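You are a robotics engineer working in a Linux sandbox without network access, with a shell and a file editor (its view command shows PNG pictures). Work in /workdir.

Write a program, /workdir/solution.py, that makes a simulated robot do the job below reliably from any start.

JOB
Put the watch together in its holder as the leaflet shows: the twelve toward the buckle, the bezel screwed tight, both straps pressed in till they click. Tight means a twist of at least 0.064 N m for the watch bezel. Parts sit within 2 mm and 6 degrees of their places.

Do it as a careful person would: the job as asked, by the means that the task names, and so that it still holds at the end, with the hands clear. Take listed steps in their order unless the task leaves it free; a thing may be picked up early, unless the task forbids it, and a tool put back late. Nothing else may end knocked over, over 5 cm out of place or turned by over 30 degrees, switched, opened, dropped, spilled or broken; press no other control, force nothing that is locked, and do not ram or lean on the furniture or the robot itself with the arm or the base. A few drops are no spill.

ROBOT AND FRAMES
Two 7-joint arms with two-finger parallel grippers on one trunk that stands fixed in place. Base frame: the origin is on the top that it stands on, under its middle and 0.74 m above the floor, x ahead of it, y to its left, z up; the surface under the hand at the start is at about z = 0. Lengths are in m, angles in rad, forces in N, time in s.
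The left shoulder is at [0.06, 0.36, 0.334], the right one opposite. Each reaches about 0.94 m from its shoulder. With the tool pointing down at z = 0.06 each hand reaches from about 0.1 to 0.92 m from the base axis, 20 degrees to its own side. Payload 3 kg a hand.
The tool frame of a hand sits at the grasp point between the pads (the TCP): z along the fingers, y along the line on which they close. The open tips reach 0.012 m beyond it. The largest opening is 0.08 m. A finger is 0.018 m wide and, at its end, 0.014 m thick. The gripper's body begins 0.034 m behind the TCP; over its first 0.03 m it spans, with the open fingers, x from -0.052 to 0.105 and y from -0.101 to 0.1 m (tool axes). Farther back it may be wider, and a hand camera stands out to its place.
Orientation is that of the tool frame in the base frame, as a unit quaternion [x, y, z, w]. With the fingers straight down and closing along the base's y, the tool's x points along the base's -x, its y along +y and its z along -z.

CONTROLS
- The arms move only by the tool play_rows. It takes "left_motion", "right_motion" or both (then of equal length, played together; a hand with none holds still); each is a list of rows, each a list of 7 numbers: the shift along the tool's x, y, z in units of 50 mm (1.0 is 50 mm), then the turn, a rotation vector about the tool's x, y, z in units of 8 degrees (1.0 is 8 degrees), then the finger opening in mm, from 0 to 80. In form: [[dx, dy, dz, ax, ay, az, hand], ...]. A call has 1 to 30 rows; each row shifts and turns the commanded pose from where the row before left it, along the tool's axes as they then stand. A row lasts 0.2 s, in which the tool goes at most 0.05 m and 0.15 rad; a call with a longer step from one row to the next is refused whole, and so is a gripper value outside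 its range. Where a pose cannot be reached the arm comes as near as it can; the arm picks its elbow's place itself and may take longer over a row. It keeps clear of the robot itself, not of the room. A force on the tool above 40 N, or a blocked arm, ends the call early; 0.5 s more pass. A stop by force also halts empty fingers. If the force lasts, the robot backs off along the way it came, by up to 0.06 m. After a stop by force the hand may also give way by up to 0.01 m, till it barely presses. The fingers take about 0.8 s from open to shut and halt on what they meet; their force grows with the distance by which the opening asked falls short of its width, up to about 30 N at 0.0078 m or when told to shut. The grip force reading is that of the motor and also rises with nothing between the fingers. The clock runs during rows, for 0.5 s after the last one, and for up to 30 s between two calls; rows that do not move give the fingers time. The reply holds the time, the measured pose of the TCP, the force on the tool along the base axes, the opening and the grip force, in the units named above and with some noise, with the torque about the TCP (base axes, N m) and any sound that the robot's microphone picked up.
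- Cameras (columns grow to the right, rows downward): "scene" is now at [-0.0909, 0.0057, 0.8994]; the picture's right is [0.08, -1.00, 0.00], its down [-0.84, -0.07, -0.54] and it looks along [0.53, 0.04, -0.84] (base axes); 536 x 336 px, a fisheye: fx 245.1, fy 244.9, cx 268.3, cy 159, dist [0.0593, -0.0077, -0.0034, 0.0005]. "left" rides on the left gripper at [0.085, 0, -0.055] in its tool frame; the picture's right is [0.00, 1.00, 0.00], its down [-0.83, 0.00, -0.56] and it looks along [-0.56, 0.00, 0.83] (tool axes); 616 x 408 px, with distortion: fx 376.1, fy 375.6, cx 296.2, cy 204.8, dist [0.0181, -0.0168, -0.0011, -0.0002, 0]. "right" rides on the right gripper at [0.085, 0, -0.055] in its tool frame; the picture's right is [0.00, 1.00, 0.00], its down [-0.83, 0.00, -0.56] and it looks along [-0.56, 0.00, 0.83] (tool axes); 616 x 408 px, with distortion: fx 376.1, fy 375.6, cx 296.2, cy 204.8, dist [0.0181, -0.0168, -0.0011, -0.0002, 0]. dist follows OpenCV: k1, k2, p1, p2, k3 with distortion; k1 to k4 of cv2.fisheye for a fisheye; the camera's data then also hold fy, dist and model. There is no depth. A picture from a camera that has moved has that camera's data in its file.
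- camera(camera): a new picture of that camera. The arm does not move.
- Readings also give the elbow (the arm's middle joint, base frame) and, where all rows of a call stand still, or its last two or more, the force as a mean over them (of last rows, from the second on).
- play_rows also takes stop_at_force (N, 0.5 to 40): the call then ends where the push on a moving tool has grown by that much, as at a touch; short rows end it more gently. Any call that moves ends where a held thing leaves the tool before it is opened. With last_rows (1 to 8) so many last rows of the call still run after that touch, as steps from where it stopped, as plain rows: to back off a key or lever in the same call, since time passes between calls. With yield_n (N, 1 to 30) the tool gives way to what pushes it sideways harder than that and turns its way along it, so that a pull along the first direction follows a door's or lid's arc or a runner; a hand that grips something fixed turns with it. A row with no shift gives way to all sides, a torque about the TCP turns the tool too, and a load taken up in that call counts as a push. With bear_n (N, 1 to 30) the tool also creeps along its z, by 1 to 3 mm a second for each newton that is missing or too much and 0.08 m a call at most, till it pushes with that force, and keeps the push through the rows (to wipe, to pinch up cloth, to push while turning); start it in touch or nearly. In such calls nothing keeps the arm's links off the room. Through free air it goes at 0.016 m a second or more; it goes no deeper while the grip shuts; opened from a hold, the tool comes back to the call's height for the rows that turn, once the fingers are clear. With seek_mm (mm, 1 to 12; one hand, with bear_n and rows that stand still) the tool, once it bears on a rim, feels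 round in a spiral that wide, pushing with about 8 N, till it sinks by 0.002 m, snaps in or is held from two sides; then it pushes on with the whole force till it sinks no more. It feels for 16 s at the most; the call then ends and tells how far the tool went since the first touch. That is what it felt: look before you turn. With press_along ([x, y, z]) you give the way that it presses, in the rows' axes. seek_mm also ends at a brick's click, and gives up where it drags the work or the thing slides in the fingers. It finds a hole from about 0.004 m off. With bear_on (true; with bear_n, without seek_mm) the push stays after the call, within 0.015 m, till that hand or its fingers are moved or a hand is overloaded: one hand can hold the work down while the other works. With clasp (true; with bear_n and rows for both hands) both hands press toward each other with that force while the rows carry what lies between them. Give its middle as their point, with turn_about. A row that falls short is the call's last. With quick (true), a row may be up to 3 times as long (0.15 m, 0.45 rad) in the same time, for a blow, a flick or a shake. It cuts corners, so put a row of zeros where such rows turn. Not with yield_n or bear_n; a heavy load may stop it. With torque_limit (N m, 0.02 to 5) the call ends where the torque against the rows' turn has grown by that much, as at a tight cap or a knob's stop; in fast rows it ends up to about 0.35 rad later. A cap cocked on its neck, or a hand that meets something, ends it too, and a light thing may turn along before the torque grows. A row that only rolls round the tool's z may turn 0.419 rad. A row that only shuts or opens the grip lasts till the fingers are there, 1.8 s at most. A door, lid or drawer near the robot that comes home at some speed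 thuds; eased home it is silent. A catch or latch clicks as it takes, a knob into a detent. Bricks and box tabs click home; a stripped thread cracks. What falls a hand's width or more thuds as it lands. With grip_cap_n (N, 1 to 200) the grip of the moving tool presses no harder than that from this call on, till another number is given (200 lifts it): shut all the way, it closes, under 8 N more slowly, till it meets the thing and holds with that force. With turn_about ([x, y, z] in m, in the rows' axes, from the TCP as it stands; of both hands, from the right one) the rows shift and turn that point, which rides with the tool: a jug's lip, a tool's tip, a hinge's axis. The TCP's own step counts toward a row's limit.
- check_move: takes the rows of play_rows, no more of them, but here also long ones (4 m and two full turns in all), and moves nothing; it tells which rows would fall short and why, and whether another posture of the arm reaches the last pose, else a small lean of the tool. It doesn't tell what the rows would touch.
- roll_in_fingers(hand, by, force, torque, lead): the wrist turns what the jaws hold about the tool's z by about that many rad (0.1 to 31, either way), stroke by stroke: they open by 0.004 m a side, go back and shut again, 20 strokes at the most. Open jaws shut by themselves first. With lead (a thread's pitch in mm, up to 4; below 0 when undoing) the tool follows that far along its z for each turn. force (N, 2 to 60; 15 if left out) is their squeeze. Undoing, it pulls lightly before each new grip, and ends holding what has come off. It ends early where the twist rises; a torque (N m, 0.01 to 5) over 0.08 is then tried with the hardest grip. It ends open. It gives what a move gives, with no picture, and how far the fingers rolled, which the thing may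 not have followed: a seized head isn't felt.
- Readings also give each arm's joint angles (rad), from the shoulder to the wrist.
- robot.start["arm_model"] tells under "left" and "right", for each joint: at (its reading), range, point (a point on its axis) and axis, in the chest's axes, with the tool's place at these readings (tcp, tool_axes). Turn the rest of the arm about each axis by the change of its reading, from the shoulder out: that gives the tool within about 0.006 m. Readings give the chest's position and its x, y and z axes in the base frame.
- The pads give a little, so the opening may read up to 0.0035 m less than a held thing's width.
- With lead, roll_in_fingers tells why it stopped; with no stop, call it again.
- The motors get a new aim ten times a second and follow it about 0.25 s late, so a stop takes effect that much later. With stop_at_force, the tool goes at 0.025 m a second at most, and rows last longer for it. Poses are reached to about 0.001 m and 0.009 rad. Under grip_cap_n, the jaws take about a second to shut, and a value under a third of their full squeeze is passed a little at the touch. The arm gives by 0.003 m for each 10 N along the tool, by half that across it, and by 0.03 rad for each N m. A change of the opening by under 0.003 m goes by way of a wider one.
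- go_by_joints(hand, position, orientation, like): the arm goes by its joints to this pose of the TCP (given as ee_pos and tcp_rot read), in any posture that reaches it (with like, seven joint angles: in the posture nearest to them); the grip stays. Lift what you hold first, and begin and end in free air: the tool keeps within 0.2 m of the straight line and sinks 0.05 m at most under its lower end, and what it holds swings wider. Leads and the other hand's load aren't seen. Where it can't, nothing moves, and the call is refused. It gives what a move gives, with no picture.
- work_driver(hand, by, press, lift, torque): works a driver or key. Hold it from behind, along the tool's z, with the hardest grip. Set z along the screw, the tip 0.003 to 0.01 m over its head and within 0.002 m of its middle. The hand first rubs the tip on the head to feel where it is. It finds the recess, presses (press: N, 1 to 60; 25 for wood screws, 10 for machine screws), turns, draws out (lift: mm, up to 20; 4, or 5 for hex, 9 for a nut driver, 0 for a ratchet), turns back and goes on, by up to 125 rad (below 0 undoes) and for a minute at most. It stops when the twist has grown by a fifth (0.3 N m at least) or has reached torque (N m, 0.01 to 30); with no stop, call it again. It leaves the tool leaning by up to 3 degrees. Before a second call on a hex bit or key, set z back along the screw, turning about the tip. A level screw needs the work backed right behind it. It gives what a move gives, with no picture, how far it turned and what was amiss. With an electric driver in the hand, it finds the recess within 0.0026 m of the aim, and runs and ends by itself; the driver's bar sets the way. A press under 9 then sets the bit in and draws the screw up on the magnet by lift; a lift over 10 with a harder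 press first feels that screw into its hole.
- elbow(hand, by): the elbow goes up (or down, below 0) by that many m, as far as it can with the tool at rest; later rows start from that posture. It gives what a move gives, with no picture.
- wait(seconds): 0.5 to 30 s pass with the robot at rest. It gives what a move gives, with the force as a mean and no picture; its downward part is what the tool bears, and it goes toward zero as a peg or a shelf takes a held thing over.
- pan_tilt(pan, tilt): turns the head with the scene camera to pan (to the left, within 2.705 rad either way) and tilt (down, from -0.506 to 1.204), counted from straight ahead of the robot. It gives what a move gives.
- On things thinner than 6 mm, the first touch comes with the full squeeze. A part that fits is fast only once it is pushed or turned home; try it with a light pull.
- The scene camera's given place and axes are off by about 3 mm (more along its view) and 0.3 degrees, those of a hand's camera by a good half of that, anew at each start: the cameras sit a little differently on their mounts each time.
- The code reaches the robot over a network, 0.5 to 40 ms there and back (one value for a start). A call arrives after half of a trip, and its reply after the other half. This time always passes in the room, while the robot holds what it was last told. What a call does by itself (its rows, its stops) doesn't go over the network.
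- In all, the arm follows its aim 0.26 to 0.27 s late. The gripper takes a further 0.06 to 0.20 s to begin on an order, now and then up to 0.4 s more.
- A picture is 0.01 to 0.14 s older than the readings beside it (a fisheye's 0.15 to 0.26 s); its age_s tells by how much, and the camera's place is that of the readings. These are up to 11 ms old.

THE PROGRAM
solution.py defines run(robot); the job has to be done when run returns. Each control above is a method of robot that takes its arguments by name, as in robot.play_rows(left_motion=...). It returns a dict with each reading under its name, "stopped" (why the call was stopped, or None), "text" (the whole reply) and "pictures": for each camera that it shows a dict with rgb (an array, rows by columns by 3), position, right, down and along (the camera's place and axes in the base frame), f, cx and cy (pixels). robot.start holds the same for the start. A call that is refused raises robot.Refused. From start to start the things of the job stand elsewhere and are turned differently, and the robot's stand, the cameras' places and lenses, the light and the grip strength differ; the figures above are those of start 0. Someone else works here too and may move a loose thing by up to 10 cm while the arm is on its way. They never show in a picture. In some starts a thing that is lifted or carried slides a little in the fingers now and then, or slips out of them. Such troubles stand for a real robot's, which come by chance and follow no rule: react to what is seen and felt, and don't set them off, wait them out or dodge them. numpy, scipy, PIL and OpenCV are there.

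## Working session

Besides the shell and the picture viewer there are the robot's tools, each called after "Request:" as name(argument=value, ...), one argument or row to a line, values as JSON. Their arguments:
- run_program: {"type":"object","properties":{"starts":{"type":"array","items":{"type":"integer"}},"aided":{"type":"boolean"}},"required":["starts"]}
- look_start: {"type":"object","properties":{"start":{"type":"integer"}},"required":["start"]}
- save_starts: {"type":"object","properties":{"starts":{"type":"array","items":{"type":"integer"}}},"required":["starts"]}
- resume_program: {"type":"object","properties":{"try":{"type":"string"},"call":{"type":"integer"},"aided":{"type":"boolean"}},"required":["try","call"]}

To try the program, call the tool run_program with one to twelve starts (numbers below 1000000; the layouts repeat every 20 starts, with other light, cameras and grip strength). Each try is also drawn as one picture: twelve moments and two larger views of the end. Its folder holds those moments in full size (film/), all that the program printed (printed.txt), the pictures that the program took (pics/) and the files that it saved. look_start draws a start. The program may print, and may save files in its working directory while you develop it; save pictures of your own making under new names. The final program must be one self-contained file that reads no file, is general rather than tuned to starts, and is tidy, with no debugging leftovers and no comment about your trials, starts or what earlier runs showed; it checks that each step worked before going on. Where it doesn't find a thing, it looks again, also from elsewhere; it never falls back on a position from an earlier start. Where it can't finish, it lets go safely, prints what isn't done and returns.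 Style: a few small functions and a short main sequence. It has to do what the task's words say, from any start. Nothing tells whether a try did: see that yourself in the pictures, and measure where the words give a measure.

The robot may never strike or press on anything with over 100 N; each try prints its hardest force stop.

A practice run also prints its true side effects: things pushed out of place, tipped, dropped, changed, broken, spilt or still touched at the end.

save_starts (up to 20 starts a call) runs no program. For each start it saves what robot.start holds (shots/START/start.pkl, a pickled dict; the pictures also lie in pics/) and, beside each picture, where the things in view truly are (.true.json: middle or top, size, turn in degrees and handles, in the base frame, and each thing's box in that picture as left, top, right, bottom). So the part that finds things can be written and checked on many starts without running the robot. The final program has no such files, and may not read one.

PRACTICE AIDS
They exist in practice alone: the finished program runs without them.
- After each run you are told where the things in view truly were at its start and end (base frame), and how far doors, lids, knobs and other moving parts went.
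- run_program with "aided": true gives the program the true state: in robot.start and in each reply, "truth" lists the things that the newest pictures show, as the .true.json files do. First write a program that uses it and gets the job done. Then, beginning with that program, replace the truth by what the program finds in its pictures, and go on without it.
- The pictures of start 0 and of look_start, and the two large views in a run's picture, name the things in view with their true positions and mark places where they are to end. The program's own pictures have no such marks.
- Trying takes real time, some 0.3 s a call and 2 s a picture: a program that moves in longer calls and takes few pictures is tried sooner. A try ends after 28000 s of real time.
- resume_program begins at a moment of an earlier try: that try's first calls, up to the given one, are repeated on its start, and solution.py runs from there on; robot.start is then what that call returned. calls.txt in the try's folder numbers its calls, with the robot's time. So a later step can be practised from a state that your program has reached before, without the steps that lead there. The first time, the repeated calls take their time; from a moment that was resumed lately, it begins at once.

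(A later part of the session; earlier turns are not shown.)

Request:
run_program(
  starts=[400,401,402,403,404,405,406,407,408,409,410,411],
)

```text
start 400: the program ran to its end; ended at 438 s after 355 calls; force stops 0; side effects: none; picture: runs/078_start400/film.png
truly, at the start (base frame, m): watch movement middle [0.303, 0.1, 0.026], turned -115.0 degrees; watch bezel middle [0.243, -0.168, 0.027], turned -90.0 degrees; buckle strap middle [0.367, -0.113, 0.024], turned -90.0 degrees; long watch strap middle [0.367, 0.111, 0.023], turned -90.0 degrees; watch leaflet middle [0.549, -0.048, 0.133], turned -81.0 degrees; cloth basket middle [0.423, -0.5, 0.04], turned -90.0 degrees
truly, at the end (base frame, m): watch movement middle [0.238, 0.0, 0.034], turned -92.0 degrees; dial rim middle [0.238, 0.0, 0.038], turned -93.0 degrees; watch glass middle [0.238, 0.0, 0.04], turned -91.0 degrees; watch bezel middle [0.238, 0.0, 0.04], turned -91.0 degrees; buckle strap middle [0.237, -0.07, 0.034], turned -90.0 degrees; long watch strap middle [0.239, 0.078, 0.033], turned -91.0 degrees
The watch is together.

start 401: the program ran to its end; ended at 435 s after 352 calls; force stops 0; side effects: none; picture: runs/078_start401/film.png
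truly, at the start (base frame, m): watch movement middle [0.303, 0.1, 0.026], turned -115.0 degrees; watch bezel middle [0.243, -0.168, 0.027], turned -90.0 degrees; buckle strap middle [0.367, -0.113, 0.024], turned -90.0 degrees; long watch strap middle [0.367, 0.111, 0.023], turned -90.0 degrees; watch leaflet middle [0.527, -0.091, 0.133], turned -89.0 degrees; cloth basket middle [0.423, -0.5, 0.04], turned -90.0 degrees; purple display cloth middle [0.487, -0.548, 0.034]
truly, at the end (base frame, m): watch movement middle [0.238, -0.001, 0.034], turned -90.0 degrees; dial rim middle [0.239, -0.001, 0.038], turned -91.0 degrees; watch glass middle [0.238, 0.0, 0.04], turned -91.0 degrees; watch bezel middle [0.238, -0.001, 0.04], turned -91.0 degrees; buckle strap middle [0.238, -0.071, 0.034], turned -90.0 degrees; long watch strap middle [0.239, 0.077, 0.033], turned -91.0 degrees
The watch is together.

start 402: the program ran to its end; ended at 586 s after 441 calls; force stops 0; side effects: none; picture: runs/078_start402/film.png
truly, at the start (base frame, m): watch movement middle [0.303, 0.1, 0.026], turned -115.0 degrees; watch bezel middle [0.243, -0.168, 0.027], turned -90.0 degrees; buckle strap middle [0.367, -0.113, 0.024], turned -90.0 degrees; long watch strap middle [0.367, 0.111, 0.023], turned -90.0 degrees; watch leaflet middle [0.539, 0.043, 0.133], turned -91.0 degrees; purple display cloth middle [0.487, -0.548, 0.034]; cloth basket middle [0.423, -0.5, 0.04], turned -90.0 degrees; pink polishing cloth middle [0.341, -0.484, 0.04]
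truly, at the end (base frame, m): watch movement middle [0.238, 0.0, 0.034], turned -91.0 degrees; dial rim middle [0.238, 0.0, 0.038], turned -91.0 degrees; watch glass middle [0.238, 0.0, 0.04], turned -141.0 degrees; watch bezel middle [0.238, 0.0, 0.04], turned -93.0 degrees; buckle strap middle [0.237, -0.07, 0.034], turned -90.0 degrees; long watch strap middle [0.239, 0.078, 0.033], turned -91.0 degrees
bezel: it seized before the end of its thread
bezel: it seized before the end of its thread
bezel: it seized before the end of its thread
The watch is together.

start 403: the program ran to its end; ended at 397 s after 313 calls; force stops 0; side effects: none; picture: runs/078_start403/film.png
truly, at the start (base frame, m): watch movement middle [0.253, 0.2, 0.026], turned -115.0 degrees; watch bezel middle [0.193, -0.068, 0.027], turned -90.0 degrees; buckle strap middle [0.317, -0.013, 0.024], turned -90.0 degrees; long watch strap middle [0.317, 0.211, 0.023], turned -90.0 degrees; watch leaflet middle [0.473, 0.01, 0.133], turned -87.0 degrees
truly, at the end (base frame, m): watch bezel middle [0.188, 0.1, 0.04], turned -91.0 degrees; buckle strap middle [0.187, 0.031, 0.034], turned -91.0 degrees; long watch strap middle [0.189, 0.179, 0.033], turned -91.0 degrees
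The watch is together.

start 404: the program ran to its end; ended at 474 s after 405 calls; force stops 0; side effects: none; picture: runs/078_start404/film.png
truly, at the start (base frame, m): watch movement middle [0.203, 0.15, 0.026], turned -115.0 degrees; watch bezel middle [0.143, -0.118, 0.027], turned -90.0 degrees; buckle strap middle [0.267, -0.063, 0.024], turned -90.0 degrees; long watch strap middle [0.267, 0.161, 0.023], turned -90.0 degrees; watch leaflet middle [0.436, 0.111, 0.133], turned -83.0 degrees
truly, at the end (base frame, m): watch movement middle [0.138, 0.051, 0.034], turned -89.0 degrees; dial rim middle [0.138, 0.051, 0.038], turned -88.0 degrees; watch glass middle [0.138, 0.051, 0.04], turned -88.0 degrees; watch bezel middle [0.138, 0.051, 0.04], turned -89.0 degrees; buckle strap middle [0.138, -0.019, 0.034], turned -91.0 degrees; long watch strap middle [0.136, 0.129, 0.033], turned -89.0 degrees
The watch is together.

start 405: the program ran to its end; ended at 411 s after 333 calls; force stops 0; side effects: none; picture: runs/078_start405/film.png
truly, at the start (base frame, m): watch movement middle [0.203, 0.15, 0.026], turned -115.0 degrees; watch bezel middle [0.143, -0.118, 0.027], turned -90.0 degrees; buckle strap middle [0.267, -0.063, 0.024], turned -90.0 degrees; long watch strap middle [0.267, 0.161, 0.023], turned -90.0 degrees; watch leaflet middle [0.451, 0.04, 0.133], turned -99.0 degrees; watch board middle [0.188, 0.05, 0.018], turned -90.0 degrees; open watch case middle [0.136, 0.05, 0.035], turned -90.0 degrees
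truly, at the end (base frame, m): watch movement middle [0.138, 0.049, 0.034], turned -89.0 degrees; dial rim middle [0.138, 0.049, 0.038], turned -91.0 degrees; watch glass middle [0.138, 0.049, 0.04], turned -91.0 degrees; watch bezel middle [0.138, 0.049, 0.04], turned -91.0 degrees; buckle strap middle [0.137, -0.021, 0.034], turned -91.0 degrees; long watch strap middle [0.139, 0.127, 0.033], turned -91.0 degrees
The watch is together.

start 406: the program ran to its end; ended at 382 s after 300 calls; force stops 0; side effects: none; picture: runs/078_start406/film.png
truly, at the start (base frame, m): watch movement middle [0.253, 0.15, 0.026], turned -115.0 degrees; watch bezel middle [0.193, -0.118, 0.027], turned -90.0 degrees; buckle strap middle [0.317, -0.063, 0.024], turned -90.0 degrees; long watch strap middle [0.317, 0.161, 0.023], turned -90.0 degrees; watch leaflet middle [0.524, 0.062, 0.133], turned -89.0 degrees
truly, at the end (base frame, m): watch movement middle [0.188, 0.051, 0.034], turned -89.0 degrees; dial rim middle [0.188, 0.051, 0.038], turned -90.0 degrees; watch glass middle [0.188, 0.051, 0.04], turned -90.0 degrees; watch bezel middle [0.188, 0.05, 0.04], turned -89.0 degrees; buckle strap middle [0.189, -0.019, 0.034], turned -89.0 degrees; long watch strap middle [0.188, 0.129, 0.033], turned -90.0 degrees
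The watch is together.

start 407: the program ran to its end; ended at 392 s after 315 calls; force stops 0; side effects: none; picture: runs/078_start407/film.png
truly, at the start (base frame, m): watch movement middle [0.303, 0.1, 0.026], turned -115.0 degrees; watch bezel middle [0.243, -0.168, 0.027], turned -90.0 degrees; buckle strap middle [0.367, -0.113, 0.024], turned -90.0 degrees; long watch strap middle [0.367, 0.111, 0.023], turned -90.0 degrees; watch leaflet middle [0.553, 0.072, 0.133], turned -87.0 degrees; cloth basket middle [0.423, -0.5, 0.04], turned -90.0 degrees; pink polishing cloth middle [0.341, -0.484, 0.04]; purple display cloth middle [0.487, -0.548, 0.034]; yellow dusting cloth middle [0.353, -0.583, 0.045]; watch board middle [0.288, 0.0, 0.018], turned -90.0 degrees
truly, at the end (base frame, m): watch movement middle [0.238, 0.0, 0.034], turned -91.0 degrees; dial rim middle [0.238, 0.0, 0.038], turned -91.0 degrees; watch glass middle [0.238, 0.0, 0.04], turned -81.0 degrees; watch bezel middle [0.238, 0.0, 0.04], turned -91.0 degrees; buckle strap middle [0.237, -0.07, 0.034], turned -90.0 degrees; long watch strap middle [0.239, 0.078, 0.033], turned -91.0 degrees
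The watch is together.

start 408: the program ran to its end; ended at 421 s after 352 calls; force stops 0; side effects: none; picture: runs/078_start408/film.png
truly, at the start (base frame, m): watch movement middle [0.303, 0.2, 0.026], turned -115.0 degrees; watch bezel middle [0.243, -0.068, 0.027], turned -90.0 degrees; buckle strap middle [0.367, -0.013, 0.024], turned -90.0 degrees; long watch strap middle [0.367, 0.211, 0.023], turned -90.0 degrees; watch leaflet middle [0.552, 0.184, 0.133], turned -89.0 degrees
truly, at the end (base frame, m): watch bezel middle [0.238, 0.101, 0.04], turned -91.0 degrees; buckle strap middle [0.237, 0.031, 0.034], turned -91.0 degrees; long watch strap middle [0.239, 0.179, 0.033], turned -90.0 degrees
The watch is together.

start 409: the program ran to its end; ended at 536 s after 410 calls; force stops 0; side effects: none; picture: runs/078_start409/film.png
truly, at the start (base frame, m): watch movement middle [0.303, 0.15, 0.026], turned -115.0 degrees; watch bezel middle [0.243, -0.118, 0.027], turned -90.0 degrees; buckle strap middle [0.367, -0.063, 0.024], turned -90.0 degrees; long watch strap middle [0.367, 0.161, 0.023], turned -90.0 degrees; watch leaflet middle [0.583, 0.055, 0.133], turned -90.0 degrees; watch board middle [0.288, 0.05, 0.018], turned -90.0 degrees; open watch case middle [0.236, 0.05, 0.035], turned -90.0 degrees
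truly, at the end (base frame, m): watch movement middle [0.238, 0.05, 0.034], turned -89.0 degrees; dial rim middle [0.238, 0.049, 0.038], turned -87.0 degrees; watch glass middle [0.238, 0.05, 0.04], turned -140.0 degrees; watch bezel middle [0.238, 0.05, 0.04], turned -93.0 degrees; buckle strap middle [0.239, -0.02, 0.034], turned -89.0 degrees; long watch strap middle [0.238, 0.128, 0.033], turned -91.0 degrees
bezel: it seized before the end of its thread
bezel: it seized before the end of its thread
long strap: it slipped out of the fingers
The watch is together.

start 410: the program ran to its end; ended at 390 s after 324 calls; force stops 0; side effects: none; picture: runs/078_start410/film.png
truly, at the start (base frame, m): watch movement middle [0.303, 0.25, 0.026], turned -115.0 degrees; watch bezel middle [0.243, -0.018, 0.027], turned -90.0 degrees; buckle strap middle [0.367, 0.037, 0.024], turned -90.0 degrees; long watch strap middle [0.367, 0.261, 0.023], turned -90.0 degrees; watch leaflet middle [0.558, 0.08, 0.133], turned -83.0 degrees; open watch case middle [0.236, 0.15, 0.035], turned -90.0 degrees; watch board middle [0.288, 0.15, 0.018], turned -90.0 degrees
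truly, at the end (base frame, m): watch movement middle [0.238, 0.15, 0.034], turned -88.0 degrees; watch bezel middle [0.238, 0.151, 0.04], turned -91.0 degrees; buckle strap middle [0.238, 0.081, 0.034], turned -91.0 degrees; long watch strap middle [0.238, 0.229, 0.033], turned -90.0 degrees
The watch is together.

start 411: the program ran to its end; ended at 411 s after 346 calls; force stops 0; side effects: none; picture: runs/078_start411/film.png
truly, at the start (base frame, m): watch movement middle [0.303, 0.2, 0.026], turned -115.0 degrees; watch bezel middle [0.243, -0.068, 0.027], turned -90.0 degrees; buckle strap middle [0.367, -0.013, 0.024], turned -90.0 degrees; long watch strap middle [0.367, 0.211, 0.023], turned -90.0 degrees; watch leaflet middle [0.569, 0.206, 0.133], turned -94.0 degrees; watch board middle [0.288, 0.1, 0.018], turned -90.0 degrees
truly, at the end (base frame, m): watch movement middle [0.238, 0.099, 0.034], turned -89.0 degrees; watch bezel middle [0.238, 0.099, 0.04], turned -87.0 degrees; buckle strap middle [0.238, 0.029, 0.034], turned -90.0 degrees; long watch strap middle [0.238, 0.177, 0.033], turned -90.0 degrees
The watch is together.
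```

```bash
cd /workdir; cmp solution.py dev/final_2.py && echo same; wc -l solution.py; cat dev/endview.py; python dev/endview.py 078
```

```text
same
1221 solution.py
# last close-up of each try of a run, rectified from above around the case
import sys,glob,json,re
sys.path.insert(0,'/workdir/dev')
from ld import *
def view(p):
    d=json.load(open(p[:-4]+'.json')); d['rgb']=cv2.imread(p)[:,:,::-1].copy(); d.setdefault('model','x')
    for k in ('right','down','along','position'): d[k]=np.array(d[k])
    d.setdefault('f',d.get('fx')); return View(d)
tiles=[]
for r in sorted(glob.glob(f'/workdir/runs/{sys.argv[1]}*')):
    P=[p for p in sorted(glob.glob(r+'/pics/*.png'),key=lambda p:int(p.split('/')[-1].split('_')[0])) if 'scene' not in p]
    V=[view(p) for p in P[-2:]]
    c=np.mean([place(v.frame)+v.frame[:3,2]*(0.04-v.frame[2,3])/v.frame[2,2] for v in V],0)
    g=candidates(BEZEL,V,c,[0.0],count=1)[0]
    f,q=fit(BEZEL,V,at_height(g,0.036),within((3,3,1),(1,1,0)))
    im=top(V[0],pose(*place(f)[:2],0.038)@spin(np.pi/2),(0.040,0.030),0.0002).copy()
    cv2.putText(im,f"{r[-3:]}",(5,15),0,0.5,(255,255,0),1); tiles.append(im)
show(tiles,4)
```

View /workdir/pics/z.png

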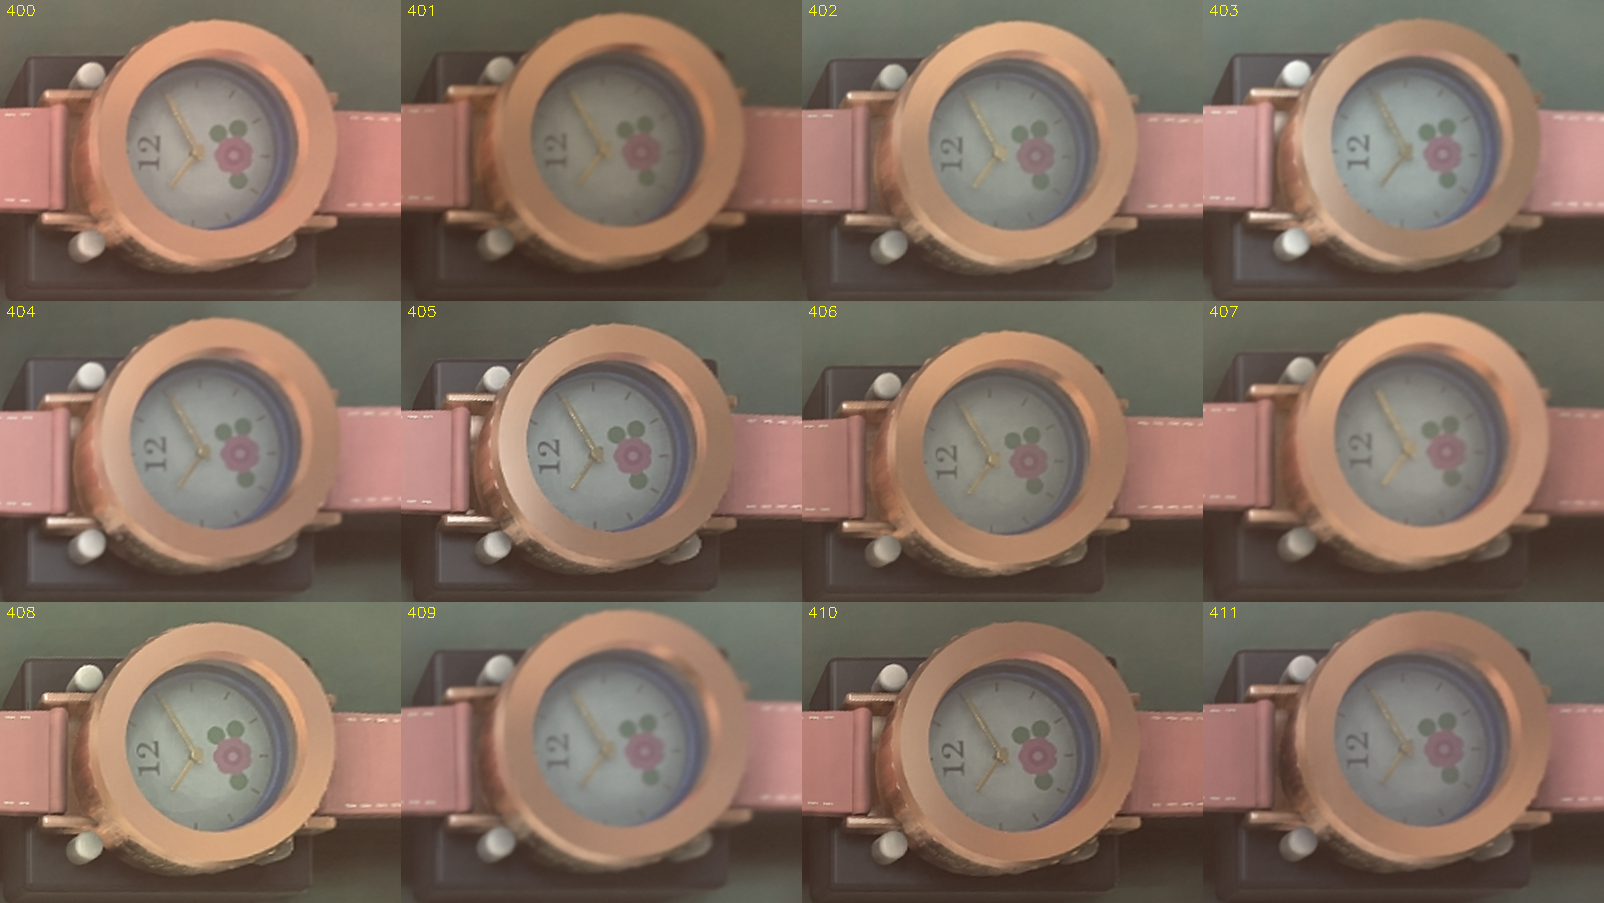

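```bash
cd /workdir; sed -n 1,420p solution.py
```

```text
"""Assembles the watch in its holder: spacer, movement, dial rim, glass, bezel, then both straps."""
import re
from contextlib import contextmanager
from copy import copy
from dataclasses import dataclass
from functools import cache
from heapq import heappop, heappush
from itertools import product, takewhile
from operator import itemgetter
from typing import Callable

import cv2
import numpy as np
from scipy.fft import fft2, ifft2
from scipy.spatial import cKDTree
from scipy.spatial.transform import Rotation

MM = 0.001
DEG = np.pi / 180
UP = np.array([0.0, 0.0, 1.0])
TIP = 12 * MM                                   # the fingertips reach this far beyond the TCP
CLEAR = 0.09                                    # at this height of the TCP the hand passes over everything on the board
HOVER = 0.076                                   # parts are carried just high enough to show the case beneath them
SHOULDER = np.array([0.06, 0.36])               # the left one
ROOM = 0.33                                     # nearer to its shoulder an arm folds up and moves less truly
GOOD = 0.65                                     # an outline that scores more is taken as recognised
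TIGHT = 0.12                                    # N m on the bezel, well over the 0.064 asked for
THREAD_LENGTH = 600 * DEG                       # the bezel comes home after about two turns, and not before this
MEETING = np.array([0.37, 0.0, 0.38])           # here the two hands can face each other, above the leaflet's top
STATIONS = np.array([(0.06, 0.0, 0.25), (0.02, 0.12, 0.25), (0.02, -0.12, 0.25), (-0.03, 0.0, 0.3)])   # from the board's middle


class Trouble(Exception):
    """A step cannot go on as planned."""


class Hopeless(Exception):
    """Trying again would be of no use, or could do harm."""


# ---------------------------------------------------------------- poses (4 x 4 matrices)

def pose(x=0.0, y=0.0, z=0.0, turn=(0.0, 0.0, 0.0)):
    matrix = np.eye(4)
    matrix[:3, :3] = Rotation.from_rotvec(turn).as_matrix()
    matrix[:3, 3] = x, y, z
    return matrix


def spin(angle):
    return pose(turn=angle * UP)


FLIP = pose(turn=(0.0, np.pi, 0.0))             # turns a frame with z up into a tool pointing down
TIPS = FLIP @ pose(z=-TIP)                      # the same, with the fingertips at the frame's origin
inverse = np.linalg.inv
rank = itemgetter(0)


def place(frame):
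    return frame[:3, 3]


def carried(points, frames):
    """Points given in a frame, or in each of a stack of frames, as seen from outside it."""
    return points @ np.swapaxes(frames[..., :3, :3], -1, -2) + frames[..., None, :3, 3]


def apart(one, other):
    return np.linalg.norm(place(one)[:2] - place(other)[:2])


def split(frame):
    """The tilt (a level rotation vector) and the yaw of a frame whose z points more or less up."""
    axis = np.cross(UP, frame[:3, 2])
    tilt = axis * np.arccos(np.clip(frame[2, 2], -1, 1)) / max(np.linalg.norm(axis), 1e-9)
    level = pose(turn=-tilt) @ frame
    return tilt, np.arctan2(level[1, 0], level[0, 0])


def level(frame):
    return pose(*place(frame)) @ spin(split(frame)[1])


def slant(frame):
    return np.linalg.norm(split(frame)[0])


def tool_at(point, yaw, tilt=(0.0, 0.0, 0.0)):
    return pose(*point, turn=tilt) @ spin(yaw) @ FLIP


def at_height(frame, z):
    return pose(z=z - frame[2, 3]) @ frame


def raised(frame, millimetres):
    return pose(z=millimetres * MM) @ frame


def wrap(angle):
    return (angle + np.pi) % (2 * np.pi) - np.pi


# ---------------------------------------------------------------- what the things look like
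# An outline is a table of edge points: place, outward normal, height of the wall below it, and the colour
# contrast (inside less outside) that marks it. Lengths are written in mm.

LIGHT = np.array([1.0, 1.0, 1.0])
PALE = np.array([5.0, 1.0, 1.0])
BLUE = np.array([-4.0, -2.0, 6.0])
PINK = np.array([6.0, -6.0, 0.0])
COPPER = np.array([10.0, -2.0, -5.0])
LEATHER = np.array([8.0, -6.0, 0.0])
GREEN = np.array([-13.0, 11.0, 0.0])
GLASSY = np.array([-6.0, -6.0, 16.0])
THREAD = np.array([-4.0, 6.0, 6.0])


def edge_table(points, normals, wall, contrast):
    count = len(points)
    normals = np.broadcast_to(normals / np.linalg.norm(normals, axis=-1, keepdims=True), (count, 3))
    return np.column_stack([points * MM, normals, np.full(count, wall * MM), np.tile(contrast, (count, 1))])


def circle(radius, centre, contrast, wall=0.0, hole=False, arc=(0, 360), count=48):
    angles = (arc[0] + (arc[1] - arc[0]) * (np.arange(count) + 0.5) / count) * DEG
    outward = np.column_stack([np.cos(angles), np.sin(angles), np.zeros(count)])
    return edge_table(centre + radius * outward, -outward if hole else outward, wall, contrast)


def line(start, end, outward, contrast, wall=0.0, count=8):
    return edge_table(np.linspace(start, end, count), np.array(outward), wall, contrast)


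def flat_top(x, y, z):
    xs, ys = (np.linspace(low, high, int((high - low) / 4) + 1) for low, high in (x, y))
    return MM * np.array([(u, v, z) for u in xs for v in ys])


def round_top(radius):
    return np.vstack([circle(ring, (0, 0, 0), LIGHT, count=int(2 * ring))[:, :3] for ring in np.arange(radius, 0, -4)])


def mirrored(*edges, axis=1):
    edges = np.vstack(edges)
    image = edges.copy()
    image[:, [axis, axis + 3]] *= -1
    return np.vstack([edges, image])


# In the tool frame.
OPEN_PADS = mirrored(line((8.2, 41.5, 10.8), (8.2, 48, 10.8), (0, 0, 1), -LIGHT, count=10),
                     line((8.2, 49.55, -3.5), (8.2, 49.55, 9), (0, 1, 0), -LIGHT, count=16),
                     line((7.2, 48.3, -4.7), (-2.8, 48.3, -4.7), (0, 1, 0), -LIGHT, count=12))
FINGER_HULL = MM * np.array([(10, -0.5, 12), (10, 15, 12), (-10, -0.5, 12), (-10, -0.5, -6), (13, 30, -22), (-12, 12, -22)])
BODY = MM * np.array([(-52, -30, -34), (-52, 30, -34), (105, 0, -34), (0, -100, -34), (0, 100, -34)])

# Around the middle of the board.
LEAFLET = (0.54, 128)                           # it stands no nearer than this: mm ahead for each mm up, and at its foot
MAT = mirrored(mirrored(line((5, 103, 0), (195, 103, 0), (0, 1, 0), GREEN, count=20),
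                        line((203, 5, 0), (203, 95, 0), (1, 0, 0), GREEN, count=10)), axis=0)

# In the case's frame: the middle of its mouth, x toward the twelve, the crown at -y.
LUGS = mirrored(mirrored(line((23, 14, -7), (29.5, 14, -7), (0, 1, 0), LIGHT),
                         line((30.1, 11.8, -6), (30.1, 13, -6), (1, 0, 0), LIGHT, wall=0.8, count=2),
                         line((29, 1, -9.9), (29, 9, -9.9), (1, 0, 0), LIGHT, wall=1.7, count=4)), axis=0)
PEGS = mirrored(mirrored(circle(2.7, (19.8, 17.7, -7), LIGHT, arc=(0, 180), count=5)), axis=0)
CROWN = mirrored(line((0.5, -27, -7.3), (2.2, -27, -7.3), (0, -1, 0), LIGHT, count=4),
                 line((3.2, -25, -7.3), (3.2, -26.3, -7.3), (1, 0, 0), LIGHT, count=2), axis=0)
CASE = np.vstack([LUGS, PEGS, CROWN])
HEAD = circle(23, (0, 0, 2), LIGHT)[:, :3]      # the bezel's top, which hides some of the above
FLOOR = -33 * MM                                # the mat
HOLDER = np.vstack([flat_top((-31, 32), (-23, 25), -12), flat_top((-123, 99), (-6.5, 6.5), -10),
                    CASE[:, :3], round_top(21)])
BOARD_EDGE = np.vstack([flat_top((x, x), (-56, 156), -33) for x in (-206, 206)]
                       + [flat_top((-206, 206), (y, y), -33) for y in (-56, 156)])
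MIDDLE = pose(y=50 * MM)                        # of the board
CLEARINGS = [pose(x * MM, 72 * MM, FLOOR) for x in (-158, -50, 50, 158)]        # the widest bare spots of the mat

# In each part's own frame: the middle of its underside; for a strap, under its rolled end with x along it.
SPACER = np.vstack([circle(18.1, (0, 0, 3.5), PALE, wall=3.5), circle(14, (0, 0, 3.5), PALE, wall=3.5, hole=True)])
FLOWER = np.vstack([circle(3.7, (-8, 0, 4.7), PINK, count=24)]
                   + [circle(1.6, (x, y, 4.8), -LIGHT, count=6) for x, y in ((-8.9, 5.3), (-8.6, -5.4), (-4.4, -4.3))])
DIAL = np.vstack([circle(18.2, (0, 0, 4.7), PALE, wall=1.2, count=40), FLOWER])
RIM = np.vstack([circle(18.1, (0, 0, 1.5), BLUE, wall=1.8), circle(15.6, (0, 0, 1.5), BLUE, wall=1.8, hole=True)])
GLASS = circle(18, (0, 0, 1.6), GLASSY, wall=2.2, count=72)
BEZEL = np.vstack([circle(23.2, (0, 0, 7), COPPER, wall=7), circle(17, (0, 0, 7), COPPER, wall=3, hole=True)])
STRAP_ROOT = mirrored(line((0.35, 1, 3.6), (0.35, 9, 3.6), (-1, 0, 0), LEATHER, wall=2.8, count=6),
                      line((5, 10.9, 2.5), (50, 9.85, 2.5), (0, 1, 0), LEATHER, wall=2.5, count=16))
BUCKLE_STRAP = np.vstack([STRAP_ROOT, mirrored(line((74.2, 2.5, 2.7), (74.2, 8, 2.7), (1, 0, 0), LEATHER, count=5),
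                                               line((77, 9.1, 1.5), (86, 9.1, 1.5), (0, -1, 0), LIGHT, count=5),
                                               line((77, 11.8, 1.5), (86, 11.8, 1.5), (0, 1, 0), LIGHT, count=5),
                                               line((89.3, 2, 1.5), (89.3, 8, 1.5), (1, 0, 0), LIGHT, count=3))])
LONG_STRAP = np.vstack([STRAP_ROOT, mirrored(line((76, 9.5, 2.6), (94, 9.15, 2.6), (0, 1, 0), LEATHER, wall=2.5, count=10),
                                             line((96.5, 8.7, 2.5), (104.5, 3.6, 2.5), (2, 3, 0), LEATHER, wall=2.5))])
STITCHES = mirrored(line((9, 8.4, 2.5), (53, 7.5, 2.5), (0, -1, 0), THREAD, count=40))      # on a strap's upper side only

# What shows of the spacer and the dial against the copper, once they are in the case.
SPACER_INSET = circle(14, (0, 0, 3.5), 1.5 * BLUE, wall=4, hole=True)
DIAL_INSET = np.vstack([circle(17.5, (0, 0, 5.3), 1.5 * BLUE, count=24), FLOWER])


# ---------------------------------------------------------------- seeing

class View:
    """A picture with its camera; colours are kept as logarithms, so that contrasts do not depend on the light."""

    def __init__(self, picture):
        self.picture = picture
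        self.frame = np.eye(4)
        self.frame[:3] = np.column_stack([picture[key] for key in ('right', 'down', 'along', 'position')])
        self.colour = np.log(cv2.GaussianBlur(picture['rgb'].astype(np.float32), (0, 0), 0.7) + 8)
        self.clear = np.ones(self.colour.shape[:2], np.float32)

    def pixels(self, points):
        x, y, z = np.moveaxis((points - place(self.frame)) @ self.frame[:3, :3], -1, 0)
        x, y, k = x / np.maximum(z, MM), y / np.maximum(z, MM), self.picture['dist']
        square = x * x + y * y
        if self.picture['model'] == 'fisheye':
            angle = np.arctan(np.sqrt(square))
            gain = angle * np.polyval([*k[3::-1], 1], angle ** 2) / np.sqrt(square + 1e-12)
            x, y = x * gain, y * gain
        else:
            gain = np.polyval([k[4], k[1], k[0], 1], np.minimum(square, 2))
            x, y = (x * gain + 2 * k[2] * x * y + k[3] * (square + 2 * x * x),
                    y * gain + 2 * k[3] * x * y + k[2] * (square + 2 * y * y))
        u, v = self.picture['f'] * x + self.picture['cx'], self.picture['fy'] * y + self.picture['cy']
        return np.stack([u, v], -1).astype(np.float32)

    def sample(self, points):
        return cv2.remap(self.colour, self.pixels(points), None, cv2.INTER_LINEAR, borderMode=cv2.BORDER_REPLICATE)

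    def sees(self, points):
        return cv2.remap(self.clear, self.pixels(points), None, cv2.INTER_LINEAR, borderValue=0) > 0.99

    def seen_from(self, frame):
        """The same picture, taken by a camera at another frame."""
        view = copy(self)
        view.frame = frame
        return view

    def without(self, points):
        """The same picture, blind to all that lies within the hull of these points."""
        view = copy(self)
        view.clear = cv2.fillConvexPoly(self.clear.copy(), cv2.convexHull(self.pixels(points).astype(np.int32)), 0)
        return view

    def agreement(self, edges, frames, reach):
        """For each frame, how well each edge point shows its contrast (-1 to 1); the first frame decides which are in view."""
        points, normals, wall, contrast = edges[:, :3], edges[:, 3:6], edges[:, 6], edges[:, 7:]
        camera = place(inverse(frames[0]) @ self.frame)
        feet = points - np.outer(wall * (np.sum((camera - points) * normals, axis=1) > 0), UP)
        shown = self.sees(carried(points, frames[:1]))[0]
        if not shown.any():
            return np.zeros((len(frames), 0))
        reach = max(reach, np.linalg.norm(camera) / self.picture['f'])
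        inside = self.sample(carried((points - reach * normals)[shown], frames))
        outside = self.sample(carried((feet + reach * normals)[shown], frames))
        return np.tanh(np.sum((inside - outside) * contrast[shown], axis=-1))

    def slopes(self, ground, contrast):
        """Over a level grid of points, the way a contrast rises (as complex numbers); weak edges count nearly in full."""
        tone = cv2.GaussianBlur(self.sample(ground) @ np.float32(contrast), (0, 0), 0.7)
        slope = 2.5 * (np.gradient(tone, axis=0) + 1j * np.gradient(tone, axis=1))
        return slope / np.hypot(1, np.abs(slope)) * self.sees(ground)


def score(edges, views, frames, reach=0.8 * MM):
    found = np.hstack([view.agreement(edges, frames, reach) for view in views])
    return found.sum(axis=1) / max(found.shape[1], 0.6 * len(edges))


def within(shift, turn):
    return np.r_[np.broadcast_to(shift, 3) * MM, np.broadcast_to(turn, 3) * DEG]


def fit(edges, views, guess, spread, pivot=None, rounds=30, count=240):
    """The frame near the guess at which the edges match the views best, and its score.

    It evolves a cloud of trial frames; spread is the guess's uncertainty along and about the pivot's axes."""
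    pivot = guess @ pose(*edges[:, :3].mean(axis=0)) if pivot is None else pivot
    random = np.random.default_rng(0)
    mean, cloud = np.zeros(6), np.eye(6)

    def frames(trials):
        moves = np.tile(np.eye(4), (len(trials), 1, 1))
        moves[:, :3, 3] = trials[:, :3] * spread[:3]
        moves[:, :3, :3] = Rotation.from_rotvec(trials[:, 3:] * spread[3:]).as_matrix()
        return pivot @ moves @ (inverse(pivot) @ guess)

    for reach in np.geomspace(1.5 * MM, 0.3 * MM, rounds):
        trials = np.vstack([mean, random.multivariate_normal(mean, cloud, count)])
        merit = score(edges, views, frames(trials), reach) - 0.003 * np.sum(trials ** 2, axis=1)
        best = trials[np.argsort(-merit)[:count // 10]]
        cloud = 0.5 * cloud + 0.5 * (best - mean).T @ (best - mean) / len(best)
        mean = best.mean(axis=0)
    return frames(mean[None])[0], score(edges, views, frames(mean[None]))[0]


def stencil(edges, yaw, shape, cell):
    """The inward normals (as complex numbers) of an outline turned by yaw, drawn around the corner of a grid."""
    points, normals = ((edges[:, first] + 1j * edges[:, first + 1]) * np.exp(1j * yaw) for first in (0, 3))
    image = np.zeros(shape, np.complex64)
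    np.add.at(image, (np.rint(points.real / cell).astype(int), np.rint(points.imag / cell).astype(int)), -normals)
    return image


def candidates(edges, views, centre, yaws, cell=1.5 * MM, count=5):
    """The level frames around the centre at which the outline matches the views best."""
    steps = np.arange(-200, 200) * cell
    grounds = [np.stack(np.broadcast_arrays(centre[0] + steps[:, None], centre[1] + steps, height), -1)
               for height in np.arange(2, 48, 6) * MM]
    groups = [edges[(edges[:, 7:] == contrast).all(axis=1)] for contrast in np.unique(edges[:, 7:], axis=0)]
    slopes = [fft2([sum(view.slopes(ground, group[0, 7:]) for view in views) for ground in grounds]) for group in groups]
    match = np.array([ifft2(sum(slope * fft2(stencil(group, yaw, slope.shape[1:], cell)).conj()
                                for slope, group in zip(slopes, groups))).real.copy() for yaw in yaws])
    best, frames = match.max(axis=(0, 1)), []
    for _ in range(count):
        i, j = np.unravel_index(best.argmax(), best.shape)
        turn, level = np.unravel_index(match[:, :, i, j].argmax(), match.shape[:2])
        frames.append(pose(*grounds[level][i, j] - edges[:, 2].mean() * UP) @ spin(yaws[turn]))
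        best[max(i - 10, 0):i + 10, max(j - 10, 0):j + 10] = 0
    return frames


# ---------------------------------------------------------------- the arms

class Arm:
    def __init__(self, robot, side, hear):
        self.robot, self.side, self.hear = robot, side, hear
        self.sign = 1 if side == 'right' else -1
        self.shoulder = SHOULDER * (1, -self.sign)
        self.reply = robot.start
        self.width = 80.0               # mm, the opening asked for
        self.load = None                # the part that it carries
        self.misses = 0                 # moves that fell short with the present part
        self.poised = False             # it is over the board, in a posture that has not let it down
        self.mount, self.trust = None, -1.0
        self.calibrate(View(robot.start['pictures'][side]))

    def read(self, name):
        return self.reply[f'{self.side}_{name}']

    def tool(self):
        return pose(*self.read('ee_pos'), turn=Rotation.from_quat(self.read('tcp_rot')).as_rotvec())

    def stopped_by_slip(self):
        return 'left the tool' in str(self.reply['stopped'])

    def calibrate(self, view):
        """Finds how the camera sits on the hand, from where it sees the wide open fingers."""
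        tool, quality = fit(OPEN_PADS, [view], self.tool(), within(2.5, 0.2), pivot=self.tool(), rounds=40)
        if quality > self.trust:
            self.mount, self.trust = inverse(tool) @ view.frame, quality

    def look(self):
        view = View(self.robot.camera(camera=self.side)['pictures'][self.side])
        if self.trust < 0.85 and self.width == 80:
            self.calibrate(view)
        finger = FINGER_HULL + [0, self.read('opening') / 2, 0]
        return view.seen_from(self.mount).without(finger).without(finger * [1, -1, 1]).seen_from(self.tool() @ self.mount)

    def room(self, route):
        return min(ROOM, *(np.linalg.norm(place(tool)[:2] - self.shoulder) for tool in route))

    def bearing(self, point):
        dx, dy = point[:2] - self.shoulder
        return np.arctan2(dy, dx)

    def unfolded(self, tool):
        """The pose moved outward, if it is too near the shoulder."""
        return pose(*spin(self.bearing(place(tool)))[:3, 0] * (ROOM - self.room([tool]))) @ tool

    def state(self, tool):
        """Place, tilt and yaw of a tool pose, the yaw counted within the travel of the wrist."""
        tilt, yaw = split(tool @ FLIP)
        middle = self.sign * 125 * DEG
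        return np.r_[place(tool), tilt, middle + wrap(yaw - middle)]

    def strain(self, tool):
        """How far the wrist is from its easiest turn."""
        return abs(self.state(tool)[6] - self.sign * 90 * DEG)

    def rows(self, goals, step, turn=0.12):
        rows, here = [], self.tool()
        for goal in goals:
            start, end = self.state(here), self.state(goal)
            change = end - start
            count = max(np.linalg.norm(change[:3]) / step, np.linalg.norm(change[3:]) / turn, 1)
            for state in np.linspace(start, end, int(np.ceil(count)) + 1)[1:]:
                there = tool_at(state[:3], state[6], state[3:6])
                move = inverse(here) @ there
                roll = Rotation.from_matrix(move[:3, :3]).as_rotvec()
                rows.append(np.r_[place(move) / (50 * MM), roll / (8 * DEG), self.width].tolist())
                here = there
        return rows

    def reaches(self, *goals):
        rows = self.rows(goals, step=0.15, turn=0.6)
        return 'every row is in reach' in self.robot.check_move(**{f'{self.side}_motion': rows})['text']

    def play(self, rows, rest=1, **options):
        """Plays the rows and some still ones; tells why they were stopped, if they were."""
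        rows = rows + [[0.0] * 6 + [self.width]] * rest
        for first in range(0, len(rows), 30):
            self.reply = self.robot.play_rows(**{f'{self.side}_motion': rows[first:first + 30]}, **options)
            self.hear(str(self.reply.get('heard')))
            if self.reply['stopped']:
                break
        if self.load and (self.stopped_by_slip() or self.read('opening') < 10 * MM):
            self.let_go()
            raise Trouble('it slipped out of the fingers')
        return self.reply['stopped']

    def move(self, *goals, step=0.04):
        stopped = self.play(self.rows(goals, min(step, 0.015) if self.load else step))
        if stopped or np.linalg.norm(place(self.tool()) - place(goals[-1])) > 12 * MM:
            self.misses, self.poised = self.misses + 1, False
            raise Trouble(f'the {self.side} hand did not get where it should ({stopped})')
```

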